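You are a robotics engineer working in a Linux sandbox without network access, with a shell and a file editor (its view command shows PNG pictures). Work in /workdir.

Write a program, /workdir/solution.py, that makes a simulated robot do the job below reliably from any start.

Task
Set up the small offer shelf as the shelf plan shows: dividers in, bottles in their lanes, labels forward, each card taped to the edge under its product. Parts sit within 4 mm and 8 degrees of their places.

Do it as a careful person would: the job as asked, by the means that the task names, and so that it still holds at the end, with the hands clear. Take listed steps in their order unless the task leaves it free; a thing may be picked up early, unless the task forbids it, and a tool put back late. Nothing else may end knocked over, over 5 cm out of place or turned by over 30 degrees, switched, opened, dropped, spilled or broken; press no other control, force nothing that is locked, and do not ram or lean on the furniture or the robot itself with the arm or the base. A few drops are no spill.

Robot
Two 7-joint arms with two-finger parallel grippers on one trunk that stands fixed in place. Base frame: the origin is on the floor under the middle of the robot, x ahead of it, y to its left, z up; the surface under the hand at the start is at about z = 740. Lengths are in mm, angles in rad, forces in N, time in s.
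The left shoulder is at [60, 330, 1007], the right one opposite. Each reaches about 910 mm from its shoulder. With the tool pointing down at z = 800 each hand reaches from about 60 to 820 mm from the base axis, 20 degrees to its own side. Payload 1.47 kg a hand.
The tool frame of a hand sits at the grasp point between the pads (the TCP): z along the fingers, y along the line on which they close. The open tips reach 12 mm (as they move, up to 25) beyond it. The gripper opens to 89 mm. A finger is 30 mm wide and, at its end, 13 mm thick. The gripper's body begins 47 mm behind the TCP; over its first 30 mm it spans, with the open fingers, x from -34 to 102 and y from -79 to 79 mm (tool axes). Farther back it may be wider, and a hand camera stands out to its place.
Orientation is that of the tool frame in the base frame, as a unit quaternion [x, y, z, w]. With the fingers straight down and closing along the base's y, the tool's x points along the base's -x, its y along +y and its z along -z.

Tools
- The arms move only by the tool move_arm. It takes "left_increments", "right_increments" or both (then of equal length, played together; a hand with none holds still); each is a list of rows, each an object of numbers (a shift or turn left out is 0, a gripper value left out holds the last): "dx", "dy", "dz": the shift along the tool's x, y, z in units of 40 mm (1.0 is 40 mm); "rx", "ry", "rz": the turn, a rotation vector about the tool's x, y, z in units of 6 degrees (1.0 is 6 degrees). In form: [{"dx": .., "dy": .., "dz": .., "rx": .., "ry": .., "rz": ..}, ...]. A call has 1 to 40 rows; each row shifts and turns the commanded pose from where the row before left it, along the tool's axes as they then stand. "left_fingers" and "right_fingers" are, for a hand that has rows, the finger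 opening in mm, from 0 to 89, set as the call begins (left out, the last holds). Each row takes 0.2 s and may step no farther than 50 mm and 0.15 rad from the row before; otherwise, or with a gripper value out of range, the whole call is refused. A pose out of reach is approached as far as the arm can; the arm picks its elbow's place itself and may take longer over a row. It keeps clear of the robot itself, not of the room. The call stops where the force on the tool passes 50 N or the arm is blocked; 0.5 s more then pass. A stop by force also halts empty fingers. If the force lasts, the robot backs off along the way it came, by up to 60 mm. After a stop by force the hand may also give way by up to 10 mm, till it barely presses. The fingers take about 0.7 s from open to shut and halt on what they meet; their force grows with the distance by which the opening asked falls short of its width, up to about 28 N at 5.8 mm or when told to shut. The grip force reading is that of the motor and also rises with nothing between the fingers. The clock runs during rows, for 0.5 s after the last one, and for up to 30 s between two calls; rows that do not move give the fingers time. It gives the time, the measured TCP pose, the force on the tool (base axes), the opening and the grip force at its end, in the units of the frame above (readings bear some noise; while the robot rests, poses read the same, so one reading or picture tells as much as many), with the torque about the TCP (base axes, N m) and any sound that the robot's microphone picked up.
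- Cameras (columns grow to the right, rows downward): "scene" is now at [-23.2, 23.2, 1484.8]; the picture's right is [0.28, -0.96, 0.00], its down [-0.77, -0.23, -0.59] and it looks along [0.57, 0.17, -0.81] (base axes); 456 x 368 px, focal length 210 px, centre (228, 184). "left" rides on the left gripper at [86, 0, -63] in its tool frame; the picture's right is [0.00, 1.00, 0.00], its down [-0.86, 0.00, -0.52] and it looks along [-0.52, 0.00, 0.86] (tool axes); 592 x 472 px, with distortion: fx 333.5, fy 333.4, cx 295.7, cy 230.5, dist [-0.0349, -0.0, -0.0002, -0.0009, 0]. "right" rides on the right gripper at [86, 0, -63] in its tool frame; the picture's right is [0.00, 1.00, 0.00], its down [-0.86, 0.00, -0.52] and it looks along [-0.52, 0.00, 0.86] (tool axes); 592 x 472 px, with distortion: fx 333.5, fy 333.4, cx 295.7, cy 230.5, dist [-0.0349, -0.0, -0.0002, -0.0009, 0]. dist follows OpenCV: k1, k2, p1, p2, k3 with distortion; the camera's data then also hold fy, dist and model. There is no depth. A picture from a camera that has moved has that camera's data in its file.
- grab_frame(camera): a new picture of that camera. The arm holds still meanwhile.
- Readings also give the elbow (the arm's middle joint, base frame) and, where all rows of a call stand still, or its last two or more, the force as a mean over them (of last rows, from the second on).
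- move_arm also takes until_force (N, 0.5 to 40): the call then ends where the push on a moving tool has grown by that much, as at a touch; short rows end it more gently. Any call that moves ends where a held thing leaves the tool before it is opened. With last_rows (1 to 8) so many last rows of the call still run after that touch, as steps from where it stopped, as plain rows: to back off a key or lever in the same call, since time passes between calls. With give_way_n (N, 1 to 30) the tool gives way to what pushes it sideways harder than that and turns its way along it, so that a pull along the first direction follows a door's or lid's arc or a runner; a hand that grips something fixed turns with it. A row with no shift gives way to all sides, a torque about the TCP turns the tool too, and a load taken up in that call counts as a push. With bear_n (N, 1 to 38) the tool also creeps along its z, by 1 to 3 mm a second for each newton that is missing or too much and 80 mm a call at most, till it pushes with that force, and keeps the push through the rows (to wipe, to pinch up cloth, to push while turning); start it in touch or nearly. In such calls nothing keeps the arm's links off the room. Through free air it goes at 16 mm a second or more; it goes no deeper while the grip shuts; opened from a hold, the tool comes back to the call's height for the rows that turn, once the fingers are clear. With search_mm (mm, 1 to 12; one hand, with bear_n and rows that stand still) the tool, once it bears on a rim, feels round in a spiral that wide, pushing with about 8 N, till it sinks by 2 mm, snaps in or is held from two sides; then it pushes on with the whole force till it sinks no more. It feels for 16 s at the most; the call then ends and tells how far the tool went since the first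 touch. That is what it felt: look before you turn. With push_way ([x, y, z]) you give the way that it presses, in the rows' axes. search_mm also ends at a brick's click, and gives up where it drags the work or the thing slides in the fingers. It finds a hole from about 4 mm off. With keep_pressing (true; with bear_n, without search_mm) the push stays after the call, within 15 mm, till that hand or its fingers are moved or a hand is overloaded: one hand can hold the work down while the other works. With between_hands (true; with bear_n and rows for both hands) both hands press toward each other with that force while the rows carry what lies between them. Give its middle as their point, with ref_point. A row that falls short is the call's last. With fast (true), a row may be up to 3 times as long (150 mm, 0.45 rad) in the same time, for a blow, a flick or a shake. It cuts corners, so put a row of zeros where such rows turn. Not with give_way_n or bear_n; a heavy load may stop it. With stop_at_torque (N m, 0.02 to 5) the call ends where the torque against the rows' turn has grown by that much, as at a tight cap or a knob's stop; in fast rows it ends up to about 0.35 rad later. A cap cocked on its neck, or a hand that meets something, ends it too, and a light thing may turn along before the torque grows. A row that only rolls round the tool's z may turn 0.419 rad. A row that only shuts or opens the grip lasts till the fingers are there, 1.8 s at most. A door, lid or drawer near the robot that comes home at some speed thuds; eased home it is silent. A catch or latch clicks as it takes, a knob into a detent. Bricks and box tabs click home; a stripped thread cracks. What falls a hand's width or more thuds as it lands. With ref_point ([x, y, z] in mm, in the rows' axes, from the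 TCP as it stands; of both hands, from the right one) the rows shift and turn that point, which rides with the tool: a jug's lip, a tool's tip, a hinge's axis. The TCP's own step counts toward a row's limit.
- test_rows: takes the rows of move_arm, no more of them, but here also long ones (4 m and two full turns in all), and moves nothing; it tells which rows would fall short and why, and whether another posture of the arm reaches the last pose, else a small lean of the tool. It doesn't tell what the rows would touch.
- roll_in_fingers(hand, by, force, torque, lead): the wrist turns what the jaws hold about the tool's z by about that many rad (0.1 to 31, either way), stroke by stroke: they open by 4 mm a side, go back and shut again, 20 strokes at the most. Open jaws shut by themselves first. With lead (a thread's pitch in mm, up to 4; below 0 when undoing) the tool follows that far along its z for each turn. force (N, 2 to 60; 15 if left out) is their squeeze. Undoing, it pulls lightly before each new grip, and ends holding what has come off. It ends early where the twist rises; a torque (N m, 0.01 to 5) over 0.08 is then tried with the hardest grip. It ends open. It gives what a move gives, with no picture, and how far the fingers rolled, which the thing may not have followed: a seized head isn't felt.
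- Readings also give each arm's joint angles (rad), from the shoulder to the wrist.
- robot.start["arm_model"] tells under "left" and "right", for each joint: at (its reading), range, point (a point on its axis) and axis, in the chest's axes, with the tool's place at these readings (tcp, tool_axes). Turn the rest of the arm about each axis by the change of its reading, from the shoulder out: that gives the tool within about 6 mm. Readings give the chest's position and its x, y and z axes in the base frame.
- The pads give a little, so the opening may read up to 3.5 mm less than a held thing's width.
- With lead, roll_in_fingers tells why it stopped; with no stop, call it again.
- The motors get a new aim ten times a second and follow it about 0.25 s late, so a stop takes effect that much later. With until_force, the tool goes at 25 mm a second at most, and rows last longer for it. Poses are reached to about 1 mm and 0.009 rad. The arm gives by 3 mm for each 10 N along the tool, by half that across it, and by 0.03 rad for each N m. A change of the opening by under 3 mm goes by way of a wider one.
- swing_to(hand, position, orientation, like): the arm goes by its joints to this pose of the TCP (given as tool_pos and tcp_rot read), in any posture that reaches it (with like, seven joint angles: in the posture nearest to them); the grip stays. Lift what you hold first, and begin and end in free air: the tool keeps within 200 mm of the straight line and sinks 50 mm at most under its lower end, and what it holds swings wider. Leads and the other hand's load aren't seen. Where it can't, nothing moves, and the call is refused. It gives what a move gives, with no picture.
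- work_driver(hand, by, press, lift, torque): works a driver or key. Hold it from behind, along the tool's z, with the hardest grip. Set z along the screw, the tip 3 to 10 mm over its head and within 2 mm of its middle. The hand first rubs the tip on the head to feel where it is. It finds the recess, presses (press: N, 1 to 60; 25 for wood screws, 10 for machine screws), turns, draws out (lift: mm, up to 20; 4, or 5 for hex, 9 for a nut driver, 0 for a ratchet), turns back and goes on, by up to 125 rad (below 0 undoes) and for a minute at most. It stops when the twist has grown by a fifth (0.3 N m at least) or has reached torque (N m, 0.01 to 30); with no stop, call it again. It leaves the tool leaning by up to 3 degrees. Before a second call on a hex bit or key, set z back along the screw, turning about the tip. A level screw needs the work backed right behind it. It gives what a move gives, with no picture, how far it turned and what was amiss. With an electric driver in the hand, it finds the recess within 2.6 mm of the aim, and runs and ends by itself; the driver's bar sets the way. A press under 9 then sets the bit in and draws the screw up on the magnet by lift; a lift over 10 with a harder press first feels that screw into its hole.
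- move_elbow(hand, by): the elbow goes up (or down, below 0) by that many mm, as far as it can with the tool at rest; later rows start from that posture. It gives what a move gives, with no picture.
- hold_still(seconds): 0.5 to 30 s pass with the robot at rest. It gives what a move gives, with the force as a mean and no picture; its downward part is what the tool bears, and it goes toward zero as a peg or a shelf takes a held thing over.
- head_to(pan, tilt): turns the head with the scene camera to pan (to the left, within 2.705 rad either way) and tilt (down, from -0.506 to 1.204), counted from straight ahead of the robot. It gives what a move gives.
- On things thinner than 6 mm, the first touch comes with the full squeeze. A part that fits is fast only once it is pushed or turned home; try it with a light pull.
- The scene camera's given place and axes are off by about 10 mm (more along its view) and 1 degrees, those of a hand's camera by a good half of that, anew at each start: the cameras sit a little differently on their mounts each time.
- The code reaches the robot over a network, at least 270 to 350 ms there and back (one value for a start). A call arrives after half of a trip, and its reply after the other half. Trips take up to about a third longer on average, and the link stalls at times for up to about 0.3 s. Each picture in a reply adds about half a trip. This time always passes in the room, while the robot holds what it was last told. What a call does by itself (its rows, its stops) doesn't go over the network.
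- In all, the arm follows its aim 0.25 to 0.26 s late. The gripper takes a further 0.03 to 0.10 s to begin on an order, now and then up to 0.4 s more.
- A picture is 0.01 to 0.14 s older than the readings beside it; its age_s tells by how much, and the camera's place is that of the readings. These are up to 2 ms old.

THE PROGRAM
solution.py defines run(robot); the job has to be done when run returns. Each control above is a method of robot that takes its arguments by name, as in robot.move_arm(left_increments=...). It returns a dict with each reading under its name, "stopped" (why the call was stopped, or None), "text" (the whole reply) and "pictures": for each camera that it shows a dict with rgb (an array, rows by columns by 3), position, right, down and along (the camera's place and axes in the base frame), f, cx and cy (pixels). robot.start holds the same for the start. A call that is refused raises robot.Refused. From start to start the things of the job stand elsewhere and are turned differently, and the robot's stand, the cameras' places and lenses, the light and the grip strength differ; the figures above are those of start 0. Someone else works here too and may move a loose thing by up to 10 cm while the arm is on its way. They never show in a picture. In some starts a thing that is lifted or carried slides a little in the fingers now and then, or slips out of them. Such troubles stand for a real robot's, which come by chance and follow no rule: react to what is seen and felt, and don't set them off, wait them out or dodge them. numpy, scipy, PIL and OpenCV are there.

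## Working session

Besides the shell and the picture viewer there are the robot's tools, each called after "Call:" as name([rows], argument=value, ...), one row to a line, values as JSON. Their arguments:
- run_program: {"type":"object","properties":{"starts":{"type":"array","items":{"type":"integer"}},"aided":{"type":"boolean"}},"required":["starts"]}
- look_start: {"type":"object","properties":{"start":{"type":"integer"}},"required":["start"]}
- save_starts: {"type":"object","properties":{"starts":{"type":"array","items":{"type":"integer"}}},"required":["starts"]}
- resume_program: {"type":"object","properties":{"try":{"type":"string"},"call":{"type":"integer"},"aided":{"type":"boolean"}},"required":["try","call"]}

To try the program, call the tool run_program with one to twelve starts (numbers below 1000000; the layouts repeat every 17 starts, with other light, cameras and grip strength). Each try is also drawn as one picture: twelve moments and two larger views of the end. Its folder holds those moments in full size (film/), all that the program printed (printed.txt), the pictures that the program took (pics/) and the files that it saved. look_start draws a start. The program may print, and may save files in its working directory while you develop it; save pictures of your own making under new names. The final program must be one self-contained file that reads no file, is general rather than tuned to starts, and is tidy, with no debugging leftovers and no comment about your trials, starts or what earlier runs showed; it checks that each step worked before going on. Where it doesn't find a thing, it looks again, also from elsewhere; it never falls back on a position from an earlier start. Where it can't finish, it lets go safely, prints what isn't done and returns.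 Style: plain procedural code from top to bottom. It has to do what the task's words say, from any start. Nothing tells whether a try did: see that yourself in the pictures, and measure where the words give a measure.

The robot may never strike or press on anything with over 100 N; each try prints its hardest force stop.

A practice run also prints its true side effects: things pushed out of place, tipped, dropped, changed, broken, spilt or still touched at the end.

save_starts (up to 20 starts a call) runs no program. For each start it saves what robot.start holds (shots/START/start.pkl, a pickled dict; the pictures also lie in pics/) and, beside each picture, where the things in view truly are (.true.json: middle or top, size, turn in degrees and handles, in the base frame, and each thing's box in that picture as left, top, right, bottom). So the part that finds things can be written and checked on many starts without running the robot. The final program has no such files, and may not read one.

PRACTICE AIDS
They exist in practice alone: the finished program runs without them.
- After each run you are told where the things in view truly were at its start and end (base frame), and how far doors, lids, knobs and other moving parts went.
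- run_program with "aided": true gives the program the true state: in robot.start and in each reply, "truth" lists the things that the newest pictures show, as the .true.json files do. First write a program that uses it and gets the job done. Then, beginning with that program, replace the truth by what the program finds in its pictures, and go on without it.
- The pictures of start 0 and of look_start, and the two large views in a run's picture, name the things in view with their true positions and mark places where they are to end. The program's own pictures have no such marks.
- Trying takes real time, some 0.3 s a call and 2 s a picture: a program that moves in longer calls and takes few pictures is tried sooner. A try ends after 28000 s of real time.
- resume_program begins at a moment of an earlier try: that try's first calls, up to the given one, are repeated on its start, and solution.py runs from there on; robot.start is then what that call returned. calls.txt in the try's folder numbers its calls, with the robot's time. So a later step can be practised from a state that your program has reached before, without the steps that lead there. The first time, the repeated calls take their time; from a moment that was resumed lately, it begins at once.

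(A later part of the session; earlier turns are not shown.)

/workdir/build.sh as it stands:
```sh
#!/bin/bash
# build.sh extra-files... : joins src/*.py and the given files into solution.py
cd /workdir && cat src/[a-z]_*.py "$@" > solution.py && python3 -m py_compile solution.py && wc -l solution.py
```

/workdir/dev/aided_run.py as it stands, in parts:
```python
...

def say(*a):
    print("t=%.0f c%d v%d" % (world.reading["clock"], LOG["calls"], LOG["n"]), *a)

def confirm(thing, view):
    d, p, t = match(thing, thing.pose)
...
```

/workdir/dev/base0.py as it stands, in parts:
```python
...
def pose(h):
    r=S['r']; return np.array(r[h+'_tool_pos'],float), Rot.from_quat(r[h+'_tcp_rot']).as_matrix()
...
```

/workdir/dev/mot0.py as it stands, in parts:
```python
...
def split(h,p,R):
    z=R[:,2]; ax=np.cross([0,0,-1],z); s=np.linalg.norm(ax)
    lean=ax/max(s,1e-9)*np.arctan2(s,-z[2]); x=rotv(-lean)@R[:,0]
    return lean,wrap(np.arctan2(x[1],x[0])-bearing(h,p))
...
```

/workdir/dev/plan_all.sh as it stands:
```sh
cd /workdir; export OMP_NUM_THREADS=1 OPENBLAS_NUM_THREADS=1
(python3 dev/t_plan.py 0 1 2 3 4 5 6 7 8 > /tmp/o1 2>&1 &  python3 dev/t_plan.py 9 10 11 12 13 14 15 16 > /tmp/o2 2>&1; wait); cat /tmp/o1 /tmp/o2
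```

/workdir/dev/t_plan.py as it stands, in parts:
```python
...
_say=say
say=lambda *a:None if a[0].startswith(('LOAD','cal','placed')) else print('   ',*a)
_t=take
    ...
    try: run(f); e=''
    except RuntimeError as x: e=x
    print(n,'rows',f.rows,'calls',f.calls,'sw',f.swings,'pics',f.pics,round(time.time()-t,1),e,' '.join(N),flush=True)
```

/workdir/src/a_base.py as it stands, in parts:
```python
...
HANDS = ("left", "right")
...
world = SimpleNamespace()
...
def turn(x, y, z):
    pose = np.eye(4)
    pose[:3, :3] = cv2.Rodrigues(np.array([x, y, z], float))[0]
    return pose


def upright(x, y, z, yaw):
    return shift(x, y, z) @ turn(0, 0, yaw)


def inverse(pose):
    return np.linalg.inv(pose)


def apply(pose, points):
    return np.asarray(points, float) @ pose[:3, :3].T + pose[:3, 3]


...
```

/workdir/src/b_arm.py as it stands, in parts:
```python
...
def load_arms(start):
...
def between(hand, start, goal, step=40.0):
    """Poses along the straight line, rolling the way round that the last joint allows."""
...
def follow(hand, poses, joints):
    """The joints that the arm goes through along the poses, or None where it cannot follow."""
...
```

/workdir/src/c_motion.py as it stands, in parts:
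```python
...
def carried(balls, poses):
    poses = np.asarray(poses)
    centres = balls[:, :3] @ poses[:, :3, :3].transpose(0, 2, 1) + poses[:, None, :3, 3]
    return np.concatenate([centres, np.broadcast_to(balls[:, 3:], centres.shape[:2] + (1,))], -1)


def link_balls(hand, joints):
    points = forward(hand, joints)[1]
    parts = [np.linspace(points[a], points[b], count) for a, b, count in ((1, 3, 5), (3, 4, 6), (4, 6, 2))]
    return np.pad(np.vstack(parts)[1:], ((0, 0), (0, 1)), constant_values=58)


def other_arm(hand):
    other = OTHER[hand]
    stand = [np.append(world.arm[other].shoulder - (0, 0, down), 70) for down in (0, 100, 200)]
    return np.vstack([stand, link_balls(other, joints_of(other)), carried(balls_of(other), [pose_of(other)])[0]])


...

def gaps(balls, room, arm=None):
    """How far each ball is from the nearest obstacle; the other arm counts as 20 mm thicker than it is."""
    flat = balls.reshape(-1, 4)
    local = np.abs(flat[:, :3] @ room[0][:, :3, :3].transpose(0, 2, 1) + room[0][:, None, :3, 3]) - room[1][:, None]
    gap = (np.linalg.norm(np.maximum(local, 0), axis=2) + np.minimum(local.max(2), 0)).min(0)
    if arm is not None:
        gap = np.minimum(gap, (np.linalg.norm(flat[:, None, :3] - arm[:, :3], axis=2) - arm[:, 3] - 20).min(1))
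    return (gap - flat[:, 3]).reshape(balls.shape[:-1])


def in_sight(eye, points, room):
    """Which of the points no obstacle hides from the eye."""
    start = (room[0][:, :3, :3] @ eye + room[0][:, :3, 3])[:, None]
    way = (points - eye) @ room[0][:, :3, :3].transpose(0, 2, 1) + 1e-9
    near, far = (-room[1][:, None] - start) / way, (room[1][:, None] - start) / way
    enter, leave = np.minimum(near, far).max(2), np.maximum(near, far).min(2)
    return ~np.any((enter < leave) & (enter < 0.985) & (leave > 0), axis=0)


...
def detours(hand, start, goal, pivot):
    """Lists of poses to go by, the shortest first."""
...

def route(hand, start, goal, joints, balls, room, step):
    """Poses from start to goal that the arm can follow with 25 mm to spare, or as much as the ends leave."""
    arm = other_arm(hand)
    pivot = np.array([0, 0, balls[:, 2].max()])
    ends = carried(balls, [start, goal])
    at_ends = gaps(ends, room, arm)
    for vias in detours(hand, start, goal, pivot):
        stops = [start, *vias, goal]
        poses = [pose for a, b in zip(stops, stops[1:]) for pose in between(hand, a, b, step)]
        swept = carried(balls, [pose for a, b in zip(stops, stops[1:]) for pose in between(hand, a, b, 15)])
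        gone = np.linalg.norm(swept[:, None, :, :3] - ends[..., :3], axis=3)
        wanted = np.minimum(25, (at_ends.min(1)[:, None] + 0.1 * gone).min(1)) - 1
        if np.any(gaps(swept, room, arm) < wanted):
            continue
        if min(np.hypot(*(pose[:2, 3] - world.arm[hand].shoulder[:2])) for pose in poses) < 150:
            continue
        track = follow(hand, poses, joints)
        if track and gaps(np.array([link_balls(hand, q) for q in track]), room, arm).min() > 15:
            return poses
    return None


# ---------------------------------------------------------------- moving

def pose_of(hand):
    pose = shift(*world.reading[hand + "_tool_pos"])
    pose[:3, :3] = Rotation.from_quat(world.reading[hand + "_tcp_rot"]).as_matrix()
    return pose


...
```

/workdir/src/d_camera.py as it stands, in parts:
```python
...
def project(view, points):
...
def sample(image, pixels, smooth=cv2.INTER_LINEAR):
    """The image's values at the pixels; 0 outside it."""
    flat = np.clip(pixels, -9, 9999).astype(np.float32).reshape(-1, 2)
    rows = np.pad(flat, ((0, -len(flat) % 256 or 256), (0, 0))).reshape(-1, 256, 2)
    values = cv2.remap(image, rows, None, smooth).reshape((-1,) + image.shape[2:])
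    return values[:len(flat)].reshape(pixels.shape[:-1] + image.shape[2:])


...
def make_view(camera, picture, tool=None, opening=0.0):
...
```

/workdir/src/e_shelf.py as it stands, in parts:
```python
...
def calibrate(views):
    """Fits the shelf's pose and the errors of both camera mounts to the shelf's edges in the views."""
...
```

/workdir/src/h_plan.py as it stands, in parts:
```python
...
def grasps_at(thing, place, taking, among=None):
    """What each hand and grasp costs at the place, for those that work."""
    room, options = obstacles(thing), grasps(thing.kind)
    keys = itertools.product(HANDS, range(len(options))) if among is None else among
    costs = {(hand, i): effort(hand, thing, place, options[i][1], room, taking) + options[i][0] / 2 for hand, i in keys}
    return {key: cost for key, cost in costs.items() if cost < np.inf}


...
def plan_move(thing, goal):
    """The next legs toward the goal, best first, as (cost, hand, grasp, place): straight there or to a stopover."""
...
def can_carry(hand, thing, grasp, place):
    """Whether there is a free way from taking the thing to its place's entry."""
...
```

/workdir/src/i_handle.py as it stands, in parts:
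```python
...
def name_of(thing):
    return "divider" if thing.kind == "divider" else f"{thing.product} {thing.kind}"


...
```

```bash
cat /tmp/o1 /tmp/o2
```

```text
    TROUBLE floor wash card no way is found to move the floor wash card
    TROUBLE floor wash card no way is found to move the floor wash card
    TROUBLE floor wash card no way is found to move the floor wash card
    TROUBLE surface cleaner card no way is found to move the surface cleaner card
    TROUBLE surface cleaner card no way is found to move the surface cleaner card
    TROUBLE surface cleaner card no way is found to move the surface cleaner card
    TROUBLE bath cleaner card no way is found to move the bath cleaner card
    TROUBLE bath cleaner card no way is found to move the bath cleaner card
    TROUBLE bath cleaner card no way is found to move the bath cleaner card
    TROUBLE toilet gel card no way is found to move the toilet gel card
    TROUBLE toilet gel card no way is found to move the toilet gel card
    TROUBLE toilet gel card no way is found to move the toilet gel card
0 rows 2061 calls 195 sw 8 pics 76 72.1  Ld0 Ld0 Ld0 Rd0 Rd0 Lb0 Lb10 Lb0 Lb0 Lb0 Lb0 Lb0 Lb19
    TROUBLE toilet gel bottle no way is found to move the toilet gel bottle
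    TROUBLE toilet gel bottle no way is found to move the toilet gel bottle
    TROUBLE toilet gel bottle no way is found to move the toilet gel bottle
    TROUBLE floor wash card no way is found to move the floor wash card
    TROUBLE floor wash card no way is found to move the floor wash card
    TROUBLE floor wash card no way is found to move the floor wash card
    TROUBLE surface cleaner card no way is found to move the surface cleaner card
    TROUBLE surface cleaner card no way is found to move the surface cleaner card
    TROUBLE surface cleaner card no way is found to move the surface cleaner card
    TROUBLE bath cleaner card no way is found to move the bath cleaner card
    TROUBLE bath cleaner card no way is found to move the bath cleaner card
    TROUBLE bath cleaner card no way is found to move the bath cleaner card
    TROUBLE toilet gel card no way is found to move the toilet gel card
    TROUBLE toilet gel card no way is found to move the toilet gel card
    TROUBLE toilet gel card no way is found to move the toilet gel card
1 rows 2044 calls 187 sw 7 pics 75 412.7  Rd10 Rd0 Rd0 Rd0 Rd0 Lb0 Lb10 Lb0 Lb0 Lb0 Lb0 Lb10
    TROUBLE floor wash card no way is found to move the floor wash card
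    TROUBLE floor wash card no way is found to move the floor wash card
    TROUBLE floor wash card no way is found to move the floor wash card
    TROUBLE surface cleaner card no way is found to move the surface cleaner card
    TROUBLE surface cleaner card no way is found to move the surface cleaner card
    TROUBLE surface cleaner card no way is found to move the surface cleaner card
    TROUBLE bath cleaner card no way is found to move the bath cleaner card
    TROUBLE bath cleaner card no way is found to move the bath cleaner card
    TROUBLE bath cleaner card no way is found to move the bath cleaner card
    TROUBLE toilet gel card no way is found to move the toilet gel card
    TROUBLE toilet gel card no way is found to move the toilet gel card
    TROUBLE toilet gel card no way is found to move the toilet gel card
2 rows 2119 calls 212 sw 12 pics 79 67.4  Rd10 Rd0 Rd0 Rd0 Rd0 Rb0 Rb0 Rb0 Lb40 Lb29 Lb19 Lb19 Lb29 Lb10
    TROUBLE floor wash card no way is found to move the floor wash card
    TROUBLE floor wash card no way is found to move the floor wash card
    TROUBLE floor wash card no way is found to move the floor wash card
    TROUBLE surface cleaner card no way is found to move the surface cleaner card
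    TROUBLE surface cleaner card no way is found to move the surface cleaner card
    TROUBLE surface cleaner card no way is found to move the surface cleaner card
    TROUBLE bath cleaner card no way is found to move the bath cleaner card
    TROUBLE bath cleaner card no way is found to move the bath cleaner card
    TROUBLE bath cleaner card no way is found to move the bath cleaner card
    TROUBLE toilet gel card no way is found to move the toilet gel card
    TROUBLE toilet gel card no way is found to move the toilet gel card
    TROUBLE toilet gel card no way is found to move the toilet gel card
9 rows 2108 calls 198 sw 8 pics 76 53.0  Rd10 Rd0 Rd0 Rd0 Rd0 Lb0 Rb0 Lb19 Lb10 Lb0 Rb0 Lb0 Lb0
    TROUBLE surface cleaner bottle no way is found to move the surface cleaner bottle
    TROUBLE surface cleaner bottle no way is found to move the surface cleaner bottle
    TROUBLE surface cleaner bottle no way is found to move the surface cleaner bottle
    TROUBLE floor wash card no way is found to move the floor wash card
    TROUBLE floor wash card no way is found to move the floor wash card
    TROUBLE floor wash card no way is found to move the floor wash card
    TROUBLE surface cleaner card no way is found to move the surface cleaner card
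    TROUBLE surface cleaner card no way is found to move the surface cleaner card
    TROUBLE surface cleaner card no way is found to move the surface cleaner card
    TROUBLE bath cleaner card no way is found to move the bath cleaner card
    TROUBLE bath cleaner card no way is found to move the bath cleaner card
    TROUBLE bath cleaner card no way is found to move the bath cleaner card
    TROUBLE toilet gel card no way is found to move the toilet gel card
    TROUBLE toilet gel card no way is found to move the toilet gel card
    TROUBLE toilet gel card no way is found to move the toilet gel card
10 rows 2203 calls 198 sw 11 pics 75 335.8  Rd0 Rd0 Rd0 Rd0 Rd0 Rb0 Rb0 Rb0 Lb29 Lb10 Rb0 Lb0
```

```bash
cd /workdir && kill -- -$(cat /tmp/bash_jobs.1000/24b96ba129b6/pid); cat > /tmp/dbg.py <<'E'
import sys
src=open('dev/t_plan.py').read()
head,tail=src.split('for n in map')
exec(head)
_m=move_thing
def move_thing(thing,goal):
    legs=plan_move(thing,goal)
    if not legs or not any(can_carry(h,thing,g,p) for _,h,g,p in legs[:2]):
        pickle.dump(({k:v for k,v in vars(world).items() if k!='robot'},thing,goal),open('/tmp/fail%s.pkl'%sys.argv[1],'wb'))
        print(name_of(thing),apply(inverse(world.shelf),thing.pose[:3,3]),apply(inverse(world.shelf),goal[:3,3]),len(grasps_at(thing,thing.pose,True)),len(grasps_at(thing,goal,False)),[(round(c,2),h,p is goal) for c,h,g,p in legs[:9]]); sys.exit()
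    return _m(thing,goal)
exec('for n in map'+tail)
E
export OMP_NUM_THREADS=1; (timeout 200 python3 /tmp/dbg.py 9 & timeout 200 python3 /tmp/dbg.py 1; timeout 200 python3 /tmp/dbg.py 10; wait)
```

```text
toilet gel bottle [ 212.9  160.2 -104.4] [ 121. -162.    0.] 167 241 [(np.float64(0.55), 'left', True), (np.float64(0.55), 'left', True), (np.float64(0.59), 'left', True), (np.float64(0.6), 'left', True), (np.float64(0.64), 'left', True), (np.float64(0.64), 'left', True), (np.float64(0.7), 'right', True), (np.float64(0.71), 'left', True), (np.float64(0.71), 'right', True)]
toilet gel bottle [ -71.   235.  -104.4] [ 121. -162.    0.] 290 227 [(np.float64(0.12), 'right', True), (np.float64(0.15), 'right', True), (np.float64(0.21), 'right', True), (np.float64(0.26), 'right', True), (np.float64(0.26), 'right', True), (np.float64(0.27), 'right', True), (np.float64(0.29), 'right', True), (np.float64(0.29), 'right', True), (np.float64(0.29), 'right', True)]
surface cleaner bottle [ 226.9  223.8 -104.4] [121.  54.   0.] 104 235 [(np.float64(0.38), 'right', True), (np.float64(0.41), 'right', True), (np.float64(0.45), 'left', True), (np.float64(0.46), 'left', True), (np.float64(0.46), 'left', True), (np.float64(0.51), 'left', True), (np.float64(0.52), 'right', True), (np.float64(0.54), 'left', True), (np.float64(0.57), 'left', True)]
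```

```bash
cd /workdir && python3 - <<'E'
s=open('src/c_motion.py').read()
a=s.index('def gaps('); b=s.index('def in_sight')
s=s[:a]+'''def gaps(balls, room, arm=None):
    """How far each ball is from the nearest obstacle; the other arm counts as 20 mm thicker than it is."""
    x, y, z, radius = flat = balls.reshape(-1, 4).T.astype(np.float32)
    frames, halves = (part.astype(np.float32) for part in room)
    beyond = [np.abs(frames[:, i, :3] @ flat[:3] + frames[:, i, 3:]) - halves[:, i, None] for i in range(3)]
    gap = np.sqrt(sum(np.maximum(each, 0) ** 2 for each in beyond).min(0))
    if arm is not None:
        ax, ay, az, thick = arm.T.astype(np.float32)[..., None]
        gap = np.minimum(gap, (np.sqrt((x - ax) ** 2 + (y - ay) ** 2 + (z - az) ** 2) - thick - 20).min(0))
    return (gap - radius).reshape(balls.shape[:-1])


'''+s[b:]
a=s.index('def route('); b=s.index('# ---------------------------------------------------------------- moving')
s=s[:a]+'''def route(hand, start, goal, joints, balls, room, step):
    """Poses from start to goal that the arm can follow with 25 mm to spare, or nearly as much as the ends leave."""
    arm = other_arm(hand)
    ends = carried(balls, [start, goal])
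    at_ends = gaps(ends, room, arm).min(1)
    at_ends = np.minimum(0.75 * at_ends, at_ends - 1)

    def free(poses):
        swept = carried(balls, poses)
        gone = np.linalg.norm(swept[:, None, :, :2] - ends[..., :2], axis=3)
        return np.all(gaps(swept, room, arm) >= np.minimum(25, (at_ends[:, None] + 0.1 * gone).min(1)))

    for vias in detours(hand, start, goal, np.array([0, 0, balls[:, 2].max()])):
        legs = list(itertools.pairwise([start, *vias, goal]))
        poses = [pose for leg in legs for pose in between(hand, *leg, step)]
        if min(np.hypot(*(pose[:2, 3] - world.arm[hand].shoulder[:2])) for pose in poses) < 150 or not free(poses[::3]):
            continue
        track = follow(hand, poses, joints) if free([pose for leg in legs for pose in between(hand, *leg, 10)]) else None
        if track and gaps(np.array([link_balls(hand, q) for q in track]), room, arm).min() > 15:
            return poses
    return None


'''+s[b:]
open('src/c_motion.py','w').write(s)
E
./build.sh dev/aided_run.py && time timeout 560 bash dev/plan_all.sh
```

```text
1040 solution.py
    TROUBLE floor wash card no way is found to move the floor wash card
    TROUBLE floor wash card no way is found to move the floor wash card
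    TROUBLE floor wash card no way is found to move the floor wash card
    TROUBLE surface cleaner card no way is found to move the surface cleaner card
    TROUBLE surface cleaner card no way is found to move the surface cleaner card
    TROUBLE surface cleaner card no way is found to move the surface cleaner card
    TROUBLE bath cleaner card no way is found to move the bath cleaner card
    TROUBLE bath cleaner card no way is found to move the bath cleaner card
    TROUBLE bath cleaner card no way is found to move the bath cleaner card
    TROUBLE toilet gel card no way is found to move the toilet gel card
    TROUBLE toilet gel card no way is found to move the toilet gel card
    TROUBLE toilet gel card no way is found to move the toilet gel card
0 rows 2023 calls 195 sw 10 pics 76 19.5  Ld0 Ld0 Ld0 Rd0 Rd0 Lb0 Lb10 Lb0 Lb0 Lb0 Lb0 Lb0 Lb19
    TROUBLE floor wash card no way is found to move the floor wash card
    TROUBLE floor wash card no way is found to move the floor wash card
    TROUBLE floor wash card no way is found to move the floor wash card
    TROUBLE surface cleaner card no way is found to move the surface cleaner card
    TROUBLE surface cleaner card no way is found to move the surface cleaner card
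    TROUBLE surface cleaner card no way is found to move the surface cleaner card
    TROUBLE bath cleaner card no way is found to move the bath cleaner card
    TROUBLE bath cleaner card no way is found to move the bath cleaner card
    TROUBLE bath cleaner card no way is found to move the bath cleaner card
    TROUBLE toilet gel card no way is found to move the toilet gel card
    TROUBLE toilet gel card no way is found to move the toilet gel card
    TROUBLE toilet gel card no way is found to move the toilet gel card
1 rows 2044 calls 193 sw 7 pics 76 24.5  Rd10 Rd0 Rd0 Rd0 Rd0 Lb10 Lb0 Lb10 Lb0 Lb0 Lb0 Lb0 Lb10
    TROUBLE floor wash card no way is found to move the floor wash card
    TROUBLE floor wash card no way is found to move the floor wash card
    TROUBLE floor wash card no way is found to move the floor wash card
    TROUBLE surface cleaner card no way is found to move the surface cleaner card
    TROUBLE surface cleaner card no way is found to move the surface cleaner card
    TROUBLE surface cleaner card no way is found to move the surface cleaner card
    TROUBLE bath cleaner card no way is found to move the bath cleaner card
    TROUBLE bath cleaner card no way is found to move the bath cleaner card
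    TROUBLE bath cleaner card no way is found to move the bath cleaner card
    TROUBLE toilet gel card no way is found to move the toilet gel card
    TROUBLE toilet gel card no way is found to move the toilet gel card
    TROUBLE toilet gel card no way is found to move the toilet gel card
2 rows 2123 calls 214 sw 14 pics 79 41.9  Rd10 Rd0 Rd0 Rd0 Rd0 Rb0 Rb0 Rb0 Lb40 Lb29 Lb19 Lb19 Lb29 Lb10
    TROUBLE floor wash card no way is found to move the floor wash card
    TROUBLE floor wash card no way is found to move the floor wash card
    TROUBLE floor wash card no way is found to move the floor wash card
    TROUBLE surface cleaner card no way is found to move the surface cleaner card
    TROUBLE surface cleaner card no way is found to move the surface cleaner card
    TROUBLE surface cleaner card no way is found to move the surface cleaner card
    TROUBLE bath cleaner card no way is found to move the bath cleaner card
    TROUBLE bath cleaner card no way is found to move the bath cleaner card
    TROUBLE bath cleaner card no way is found to move the bath cleaner card
    TROUBLE toilet gel card no way is found to move the toilet gel card
    TROUBLE toilet gel card no way is found to move the toilet gel card
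    TROUBLE toilet gel card no way is found to move the toilet gel card
3 rows 2316 calls 210 sw 9 pics 79 43.5  Ld10 Rd10 Rd0 Rd0 Rd0 Lb0 Lb10 Lb10 Rb0 Lb0 Lb0 Lb0 Lb19 Lb0
    TROUBLE surface cleaner bottle no way is found to move the surface cleaner bottle
    TROUBLE surface cleaner bottle no way is found to move the surface cleaner bottle
    TROUBLE surface cleaner bottle no way is found to move the surface cleaner bottle
    TROUBLE floor wash card no way is found to move the floor wash card
    TROUBLE floor wash card no way is found to move the floor wash card
    TROUBLE floor wash card no way is found to move the floor wash card
    TROUBLE bath cleaner card no way is found to move the bath cleaner card
    TROUBLE bath cleaner card no way is found to move the bath cleaner card
    TROUBLE bath cleaner card no way is found to move the bath cleaner card
    TROUBLE toilet gel card no way is found to move the toilet gel card
    TROUBLE toilet gel card no way is found to move the toilet gel card
    TROUBLE toilet gel card no way is found to move the toilet gel card
4 rows 2338 calls 209 sw 9 pics 78 39.8  Rd40 Rd29 Rd0 Rd0 Rd0 Lb29 Rb19 Lb40 Lb29 Rb10 Lb10 Lb0 Lc0
    TROUBLE floor wash card no way is found to move the floor wash card
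    TROUBLE floor wash card no way is found to move the floor wash card
    TROUBLE floor wash card no way is found to move the floor wash card
    TROUBLE surface cleaner card no way is found to move the surface cleaner card
    TROUBLE surface cleaner card no way is found to move the surface cleaner card
    TROUBLE surface cleaner card no way is found to move the surface cleaner card
    TROUBLE bath cleaner card no way is found to move the bath cleaner card
    TROUBLE bath cleaner card no way is found to move the bath cleaner card
    TROUBLE bath cleaner card no way is found to move the bath cleaner card
    TROUBLE toilet gel card no way is found to move the toilet gel card
    TROUBLE toilet gel card no way is found to move the toilet gel card
    TROUBLE toilet gel card no way is found to move the toilet gel card
5 rows 2249 calls 198 sw 5 pics 76 22.4  Rd0 Rd0 Rd0 Rd0 Rd10 Rb0 Rb10 Lb19 Rb0 Lb0 Lb0 Lb0 Lb0
    TROUBLE surface cleaner bottle no way is found to move the surface cleaner bottle
    TROUBLE surface cleaner bottle no way is found to move the surface cleaner bottle
    TROUBLE surface cleaner bottle no way is found to move the surface cleaner bottle
    TROUBLE floor wash card no way is found to move the floor wash card
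    TROUBLE floor wash card no way is found to move the floor wash card
    TROUBLE floor wash card no way is found to move the floor wash card
    TROUBLE surface cleaner card no way is found to move the surface cleaner card
    TROUBLE surface cleaner card no way is found to move the surface cleaner card
    TROUBLE surface cleaner card no way is found to move the surface cleaner card
    TROUBLE bath cleaner card no way is found to move the bath cleaner card
    TROUBLE bath cleaner card no way is found to move the bath cleaner card
    TROUBLE bath cleaner card no way is found to move the bath cleaner card
    TROUBLE toilet gel card no way is found to move the toilet gel card
    TROUBLE toilet gel card no way is found to move the toilet gel card
    TROUBLE toilet gel card no way is found to move the toilet gel card
6 rows 2289 calls 201 sw 12 pics 75 135.5  Rd19 Rd0 Rd0 Rd0 Rd0 Rb19 Lb10 Rb0 Lb0 Lb0 Lb10 Lb19
    TROUBLE surface cleaner bottle no way is found to move the surface cleaner bottle
    TROUBLE surface cleaner bottle no way is found to move the surface cleaner bottle
    TROUBLE surface cleaner bottle no way is found to move the surface cleaner bottle
    TROUBLE floor wash card no way is found to move the floor wash card
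    TROUBLE floor wash card no way is found to move the floor wash card
    TROUBLE floor wash card no way is found to move the floor wash card
    TROUBLE surface cleaner card no way is found to move the surface cleaner card
    TROUBLE surface cleaner card no way is found to move the surface cleaner card
    TROUBLE surface cleaner card no way is found to move the surface cleaner card
    TROUBLE bath cleaner card no way is found to move the bath cleaner card
    TROUBLE bath cleaner card no way is found to move the bath cleaner card
    TROUBLE bath cleaner card no way is found to move the bath cleaner card
    TROUBLE toilet gel card no way is found to move the toilet gel card
    TROUBLE toilet gel card no way is found to move the toilet gel card
    TROUBLE toilet gel card no way is found to move the toilet gel card
7 rows 2206 calls 207 sw 11 pics 78 118.0  Rd19 Rd0 Rd0 Rd0 Rd0 Rb0 Rb0 Rb10 Lb19 Rb0 Lb0 Lb0 Lb0
    TROUBLE bath cleaner bottle the right hand finds no place to look from
    TROUBLE bath cleaner bottle the right hand finds no place to look from
    TROUBLE bath cleaner bottle the right hand finds no place to look from
    TROUBLE floor wash card no way is found to move the floor wash card
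    TROUBLE floor wash card no way is found to move the floor wash card
    TROUBLE floor wash card no way is found to move the floor wash card
    TROUBLE surface cleaner card no way is found to move the surface cleaner card
    TROUBLE surface cleaner card no way is found to move the surface cleaner card
    TROUBLE surface cleaner card no way is found to move the surface cleaner card
    TROUBLE bath cleaner card no way is found to move the bath cleaner card
    TROUBLE bath cleaner card no way is found to move the bath cleaner card
    TROUBLE bath cleaner card no way is found to move the bath cleaner card
    TROUBLE toilet gel card no way is found to move the toilet gel card
    TROUBLE toilet gel card no way is found to move the toilet gel card
    TROUBLE toilet gel card no way is found to move the toilet gel card
8 rows 2043 calls 197 sw 8 pics 75 28.1  Rd19 Rd0 Rd0 Rd0 Rd0 Lb47 Rb0 Rb40 Rb10 Lb10 Lb10 Lb0 Lb0
    TROUBLE floor wash card no way is found to move the floor wash card
    TROUBLE floor wash card no way is found to move the floor wash card
    TROUBLE floor wash card no way is found to move the floor wash card
    TROUBLE surface cleaner card no way is found to move the surface cleaner card
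    TROUBLE surface cleaner card no way is found to move the surface cleaner card
    TROUBLE surface cleaner card no way is found to move the surface cleaner card
    TROUBLE bath cleaner card no way is found to move the bath cleaner card
    TROUBLE bath cleaner card no way is found to move the bath cleaner card
    TROUBLE bath cleaner card no way is found to move the bath cleaner card
    TROUBLE toilet gel card no way is found to move the toilet gel card
    TROUBLE toilet gel card no way is found to move the toilet gel card
    TROUBLE toilet gel card no way is found to move the toilet gel card
9 rows 2097 calls 199 sw 9 pics 76 22.9  Rd10 Rd0 Rd0 Rd0 Rd0 Lb0 Rb0 Lb19 Lb10 Lb0 Rb0 Lb0 Lb0
    TROUBLE floor wash card no way is found to move the floor wash card
    TROUBLE floor wash card no way is found to move the floor wash card
    TROUBLE floor wash card no way is found to move the floor wash card
    TROUBLE surface cleaner card no way is found to move the surface cleaner card
    TROUBLE surface cleaner card no way is found to move the surface cleaner card
    TROUBLE surface cleaner card no way is found to move the surface cleaner card
    TROUBLE bath cleaner card no way is found to move the bath cleaner card
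    TROUBLE bath cleaner card no way is found to move the bath cleaner card
    TROUBLE bath cleaner card no way is found to move the bath cleaner card
    TROUBLE toilet gel card no way is found to move the toilet gel card
    TROUBLE toilet gel card no way is found to move the toilet gel card
    TROUBLE toilet gel card no way is found to move the toilet gel card
10 rows 2221 calls 207 sw 11 pics 76 24.8  Rd0 Rd0 Rd0 Rd0 Rd0 Rb10 Rb0 Rb0 Rb0 Lb29 Lb10 Rb0 Lb0
    TROUBLE floor wash bottle no way is found to move the floor wash bottle
    TROUBLE floor wash bottle no way is found to move the floor wash bottle
    TROUBLE floor wash bottle no way is found to move the floor wash bottle
    TROUBLE floor wash card no way is found to move the floor wash card
    TROUBLE floor wash card no way is found to move the floor wash card
    TROUBLE floor wash card no way is found to move the floor wash card
    TROUBLE surface cleaner card no way is found to move the surface cleaner card
    TROUBLE surface cleaner card no way is found to move the surface cleaner card
    TROUBLE surface cleaner card no way is found to move the surface cleaner card
    TROUBLE bath cleaner card no way is found to move the bath cleaner card
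    TROUBLE bath cleaner card no way is found to move the bath cleaner card
    TROUBLE bath cleaner card no way is found to move the bath cleaner card
    TROUBLE toilet gel card no way is found to move the toilet gel card
    TROUBLE toilet gel card no way is found to move the toilet gel card
    TROUBLE toilet gel card no way is found to move the toilet gel card
11 rows 2142 calls 188 sw 7 pics 75 139.2  Ld10 Rd10 Rd0 Rd0 Rd0 Lb0 Lb0 Lb0 Lb0 Lb0 Lb0 Lb0
    TROUBLE floor wash card no way is found to move the floor wash card
    TROUBLE floor wash card no way is found to move the floor wash card
    TROUBLE floor wash card no way is found to move the floor wash card
    TROUBLE surface cleaner card no way is found to move the surface cleaner card
    TROUBLE surface cleaner card no way is found to move the surface cleaner card
    TROUBLE surface cleaner card no way is found to move the surface cleaner card
    TROUBLE bath cleaner card no way is found to move the bath cleaner card
    TROUBLE bath cleaner card no way is found to move the bath cleaner card
    TROUBLE bath cleaner card no way is found to move the bath cleaner card
    TROUBLE toilet gel card no way is found to move the toilet gel card
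    TROUBLE toilet gel card no way is found to move the toilet gel card
    TROUBLE toilet gel card no way is found to move the toilet gel card
12 rows 2222 calls 201 sw 12 pics 76 23.0  Rd10 Rd0 Rd0 Rd0 Rd0 Lb0 Rb19 Lb10 Lb10 Lb0 Lb0 Lb0 Lb10
    TROUBLE toilet gel bottle no way is found to move the toilet gel bottle
    TROUBLE toilet gel bottle no way is found to move the toilet gel bottle
    TROUBLE toilet gel bottle no way is found to move the toilet gel bottle
    TROUBLE floor wash bottle no way is found to move the floor wash bottle
    TROUBLE floor wash bottle no way is found to move the floor wash bottle
    TROUBLE floor wash bottle no way is found to move the floor wash bottle
    TROUBLE floor wash card no way is found to move the floor wash card
    TROUBLE floor wash card no way is found to move the floor wash card
    TROUBLE floor wash card no way is found to move the floor wash card
    TROUBLE surface cleaner card no way is found to move the surface cleaner card
    TROUBLE surface cleaner card no way is found to move the surface cleaner card
    TROUBLE surface cleaner card no way is found to move the surface cleaner card
    TROUBLE bath cleaner card no way is found to move the bath cleaner card
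    TROUBLE bath cleaner card no way is found to move the bath cleaner card
    TROUBLE bath cleaner card no way is found to move the bath cleaner card
    TROUBLE toilet gel card no way is found to move the toilet gel card
    TROUBLE toilet gel card no way is found to move the toilet gel card
    TROUBLE toilet gel card no way is found to move the toilet gel card
13 rows 1992 calls 180 sw 9 pics 74 22.7  Ld0 Ld0 Rd0 Ld0 Rd0 Lb10 Lb0 Lb0 Lb0 Lb0 Lb0
    TROUBLE surface cleaner bottle no way is found to move the surface cleaner bottle
    TROUBLE surface cleaner bottle no way is found to move the surface cleaner bottle
    TROUBLE surface cleaner bottle no way is found to move the surface cleaner bottle
    TROUBLE toilet gel bottle no way is found to move the toilet gel bottle
    TROUBLE toilet gel bottle no way is found to move the toilet gel bottle
    TROUBLE toilet gel bottle no way is found to move the toilet gel bottle
    TROUBLE floor wash card no way is found to move the floor wash card
    TROUBLE floor wash card no way is found to move the floor wash card
    TROUBLE floor wash card no way is found to move the floor wash card
    TROUBLE surface cleaner card no way is found to move the surface cleaner card
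    TROUBLE surface cleaner card no way is found to move the surface cleaner card
    TROUBLE surface cleaner card no way is found to move the surface cleaner card
    TROUBLE bath cleaner card no way is found to move the bath cleaner card
    TROUBLE bath cleaner card no way is found to move the bath cleaner card
    TROUBLE bath cleaner card no way is found to move the bath cleaner card
14 rows 2142 calls 202 sw 10 pics 77 161.9  Rd0 Rd0 Rd0 Rd0 Rd0 Rb0 Rb0 Rb0 Lb0 Lb0 Lb0 Rc0
    TROUBLE floor wash card no way is found to move the floor wash card
    TROUBLE floor wash card no way is found to move the floor wash card
    TROUBLE floor wash card no way is found to move the floor wash card
    TROUBLE surface cleaner card no way is found to move the surface cleaner card
    TROUBLE surface cleaner card no way is found to move the surface cleaner card
    TROUBLE surface cleaner card no way is found to move the surface cleaner card
    TROUBLE bath cleaner card no way is found to move the bath cleaner card
    TROUBLE bath cleaner card no way is found to move the bath cleaner card
    TROUBLE bath cleaner card no way is found to move the bath cleaner card
    TROUBLE toilet gel card no way is found to move the toilet gel card
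    TROUBLE toilet gel card no way is found to move the toilet gel card
    TROUBLE toilet gel card no way is found to move the toilet gel card
15 rows 2141 calls 198 sw 9 pics 76 17.9  Rd29 Rd0 Rd0 Rd0 Rd0 Lb29 Lb19 Lb19 Lb10 Rb10 Lb0 Lb0 Lb0
    TROUBLE bath cleaner bottle no way is found to move the bath cleaner bottle
    TROUBLE bath cleaner bottle no way is found to move the bath cleaner bottle
    TROUBLE bath cleaner bottle no way is found to move the bath cleaner bottle
    TROUBLE floor wash card no way is found to move the floor wash card
    TROUBLE floor wash card no way is found to move the floor wash card
    TROUBLE floor wash card no way is found to move the floor wash card
    TROUBLE surface cleaner card no way is found to move the surface cleaner card
    TROUBLE surface cleaner card no way is found to move the surface cleaner card
    TROUBLE surface cleaner card no way is found to move the surface cleaner card
    TROUBLE toilet gel card no way is found to move the toilet gel card
    TROUBLE toilet gel card no way is found to move the toilet gel card
    TROUBLE toilet gel card no way is found to move the toilet gel card
16 rows 2252 calls 204 sw 7 pics 78 128.0  Ld19 Rd29 Rd10 Rd0 Rd0 Lb10 Lb29 Lb10 Lb0 Lb19 Lb0 Lb19 Lc0
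real	9m1.175s
user	16m12.641s
sys	0m9.895s
```

```bash
cd /workdir && python3 - <<'E'
s=open('src/c_motion.py').read()
s=s.replace('''    parts = [np.linspace(points[a], points[b], count) for a, b, count in ((1, 3, 5), (3, 4, 6), (4, 6, 2))]
    return np.pad(np.vstack(parts)[1:], ((0, 0), (0, 1)), constant_values=58)''','''    centres = np.vstack([np.linspace(points[1], points[3], 5)[1:], np.linspace(points[3], points[4], 7)[1:]])
    return np.pad(centres, ((0, 0), (0, 1)), constant_values=58)''')
open('src/c_motion.py','w').write(s)
s=open('dev/t_plan.py').read()
s=s.replace("say=lambda *a:None if a[0].startswith(('LOAD','cal','placed')) else print('   ',*a)","""def say(*a):
    if a[0]=='TROUBLE':
        pickle.dump({k:v for k,v in vars(world).items() if k!='robot'},open('/tmp/fail%d.pkl'%n,'wb'))
        raise KeyError(a[2]+str(apply(inverse(world.shelf),world.focus.pose[:3,3])))""").replace("except RuntimeError as x","except (RuntimeError,KeyError) as x")
open('dev/t_plan.py','w').write(s)
E
./build.sh dev/aided_run.py && time timeout 560 bash dev/plan_all.sh
```

```text
1040 solution.py
0 rows 2981 calls 279 sw 16 pics 88 22.4  Ld0 Ld0 Ld0 Rd0 Rd0 Lb0 Lb10 Lb0 Lb0 Lb0 Lb0 Lb0 Lb19 Lc0 Rc0 Rc0 Rc0
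1 rows 3010 calls 275 sw 10 pics 88 25.5  Rd10 Rd0 Rd0 Rd0 Rd0 Lb10 Lb0 Lb10 Lb0 Lb0 Lb0 Lb0 Lb10 Lc0 Rc0 Lc0 Lc0
2 rows 2828 calls 277 sw 11 pics 87 39.6 the right hand finds no free way Rd10 Rd0 Rd0 Rd0 Rd0 Rb0 Rb0 Rb0 Lb40 Lb29 Lb19 Lb19 Lb29 Lb10 Lc0 Rc0 Rc0 Rc0
3 rows 2042 calls 193 sw 9 pics 65 36.1 'the left hand finds no free way[ -0.7 162.    6.3]' Ld10 Rd10 Rd0 Rd0 Rd0 Lb0 Lb0 Lb10 Rb0 Lb0 Lb0 Lb0 Lb10 Lc0
4 rows 1018 calls 84 sw 2 pics 33 8.0 'no way is found to move the surface cleaner bottle[ 301.   251.  -104.4]' Rd40 Rd29 Rd0 Rd0 Rd0 Lb29
5 rows 3099 calls 280 sw 8 pics 88 26.1  Rd0 Rd0 Rd0 Rd0 Rd10 Rb0 Rb10 Lb19 Rb0 Lb0 Lb0 Lb0 Lb0 Lc0 Lc0 Lc0 Rc0
6 rows 821 calls 77 sw 8 pics 29 46.2 'no way is found to move the surface cleaner bottle[ 199.    46.6 -104.4]' Rd19 Rd0 Rd0 Rd0 Rd0
7 rows 799 calls 74 sw 5 pics 29 37.5 'no way is found to move the surface cleaner bottle[ 201.    45.  -104.4]' Rd19 Rd0 Rd0 Rd0 Rd0
8 rows 763 calls 71 sw 4 pics 28 7.1 'the right hand finds no place to look from[ 168.4  164.7 -104.4]' Rd19 Rd0 Rd0 Rd0 Rd0
9 rows 2954 calls 277 sw 11 pics 88 50.4  Rd10 Rd0 Rd0 Rd0 Rd0 Lb0 Rb0 Lb19 Lb10 Lb0 Rb0 Lb0 Lb0 Lc0 Rc0 Lc0 Rc0
10 rows 2535 calls 231 sw 9 pics 73 24.5 'no way is found to move the bath cleaner card[-134.5 -154.8  -34.4]' Rd0 Rd0 Rd0 Rd0 Rd0 Rb10 Rb0 Rb0 Rb0 Lb29 Lb10 Rb0 Lb0 Lc0 Rc0
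11 rows 894 calls 77 sw 5 pics 29 48.1 'no way is found to move the floor wash bottle[ 207.     9.  -104.4]' Ld10 Rd10 Rd0 Rd0 Rd0
12 rows 2973 calls 276 sw 12 pics 88 23.0  Rd10 Rd0 Rd0 Rd0 Rd0 Lb0 Rb19 Lb10 Lb10 Lb0 Lb0 Lb0 Lb10 Rc0 Rc0 Rc0 Rc0
13 rows 901 calls 75 sw 3 pics 29 7.1 'no way is found to move the toilet gel bottle[ 254.   188.  -104.4]' Ld0 Ld0 Rd0 Ld0 Rd0
14 rows 852 calls 72 sw 3 pics 29 54.3 'no way is found to move the surface cleaner bottle[ 224.   212.  -104.4]' Rd0 Rd0 Rd0 Rd0 Rd0
15 rows 2863 calls 275 sw 14 pics 88 21.5  Rd29 Rd0 Rd0 Rd0 Rd0 Lb29 Lb19 Lb19 Lb10 Rb10 Lb0 Lb0 Rb19 Rc0 Rc0 Rc0 Rc0
16 rows 1003 calls 88 sw 6 pics 33 43.9 'no way is found to move the bath cleaner bottle[ 204.4  122.1 -104.4]' Ld19 Rd29 Rd10 Rd0 Rd0 Lb10
real	4m33.792s
user	8m17.264s
sys	0m3.099s
```

```bash
cd /workdir && cat > dev/lib.py <<'E'
import pickle,glob,sys,time,os
os.chdir('/workdir')
exec(''.join(open(f).read() for f in sorted(glob.glob('src/[a-z]_*.py'))))
np.set_printoptions(precision=1,suppress=True,linewidth=170)
world.mount={k:np.zeros(6) for k in ('left','right','scene')}; world.clutter=[]; world.things=[]; world.load=dict.fromkeys(HANDS); world.grasp=dict.fromkeys(HANDS)
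load_arms(pickle.load(open('shots/0/start.pkl','rb')))
def rec(f):
    r=pickle.load(open(f,'rb')); r['picture']['rgb']=cv2.imdecode(r['picture']['rgb'],1); r['file']=f; return r
def view_of(r):
    c=r['camera']; world.reading=r['reading']
    v=make_view(c,r['picture']) if c=='scene' else make_view(c,r['picture'],pose_of(c),r['reading'][c+'_width'])
    v.rec=r; return v
def load_run(d,n=None):
    fs=sorted(glob.glob(d+'/v*.pkl')); last=pickle.load(open(fs[-1],'rb'))
    world.mount=last['mount']; world.shelf=last['shelf']
    if not np.any(world.mount['left']):
        vs=[view_of(rec(f)) for f in fs]; calibrate([vs[i] for i in (1,2,3,4,7,8,9,10)])
    return [view_of(rec(f)) for f in fs[:n]]
def show(ims,cols,name='a',gamma=.75):
    h=max(i.shape[0] for i in ims); w=max(i.shape[1] for i in ims)
    ims=[np.repeat(i[...,None],3,2) if i.ndim==2 else i for i in ims]
    ims=[np.pad(255*(np.clip(i,0,255)/255.)**gamma,((0,h-i.shape[0]),(0,w-i.shape[1]),(0,0))).astype(np.uint8) for i in ims]
    while len(ims)%cols: ims.append(ims[0]*0)
    cv2.imwrite('pics/%s.png'%name,np.vstack([np.hstack(ims[i:i+cols]) for i in range(0,len(ims),cols)])[:,:,::-1])
def face(v,T,ys,zs,img=None):
    Z,Y=np.meshgrid(zs,ys,indexing='ij'); P=np.stack([0*Y,Y,Z],-1)
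    return sample(v.rgb if img is None else img,project(v,apply(T,P)))
E
cat > /tmp/t.py <<'E'
exec(open('/workdir/dev/lib.py').read())
from scipy.optimize import minimize
ims=[]
for d in ('runs/013_start0','runs/013_start2','runs/013_start13'):
    vs=load_run(d); vv=[vs[i] for i in (4,10,1,7)]
    def T(p): return world.shelf@upright(p[0],0,0,p[1]/300)@turn(0,p[2]/300,0)
    ys,zs=np.arange(170,-170,-2.),np.arange(220,10,-2.)
    def cost(p,s):
        g=[]
        for v in vv:
            im=cv2.GaussianBlur(np.log(v.rgb[...,1]+10),(0,0),1); a=face(v,T(p),ys,zs,im); m=face(v,T(p),ys,zs,v.clear)>.99
            a=(a-cv2.GaussianBlur(a*m,(0,0),10)/np.maximum(cv2.GaussianBlur(m*1.,(0,0),10),.01))*m; g.append(cv2.GaussianBlur(a,(0,0),s))
        return -sum((a*b).sum()/np.sqrt((a*a).sum()*(b*b).sum()+1e-9) for a,b in itertools.combinations(g,2))
    p=min(([x,y,147] for x in range(240,330,10) for y in range(-60,61,20)),key=lambda p:cost(p,3))
    for s in (3,1): p=minimize(cost,p,args=(s,),method='Nelder-Mead',options=dict(initial_simplex=np.vstack([p,p+np.eye(3)*5]),xatol=.2,fatol=1e-4)).x
    print(d,p,np.degrees(p[1:]/300),cost(p,1))
    for v in vv[:3]:
        im=face(v,T(p),np.arange(280,-280,-1.),np.arange(320,-60,-1.))
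        for k in range(0,560,20): im[:4+6*(k%100==80),k]=(255,0,0)
        for k in range(0,380,20): im[k,:4+6*(k%100==20)]=(255,0,0)
        ims.append(im)
show(ims,3)
E
python3 /tmp/t.py
```

```text
runs/013_start0 [284.6  29.5 122. ] [ 5.6 23.3] -2.255766067648021
runs/013_start2 [278.6 -44.4 127.9] [-8.5 24.4] -1.9207618255436918
runs/013_start13 [279.3 -23.1 146.9] [-4.4 28.1] -2.3662586764217126
```

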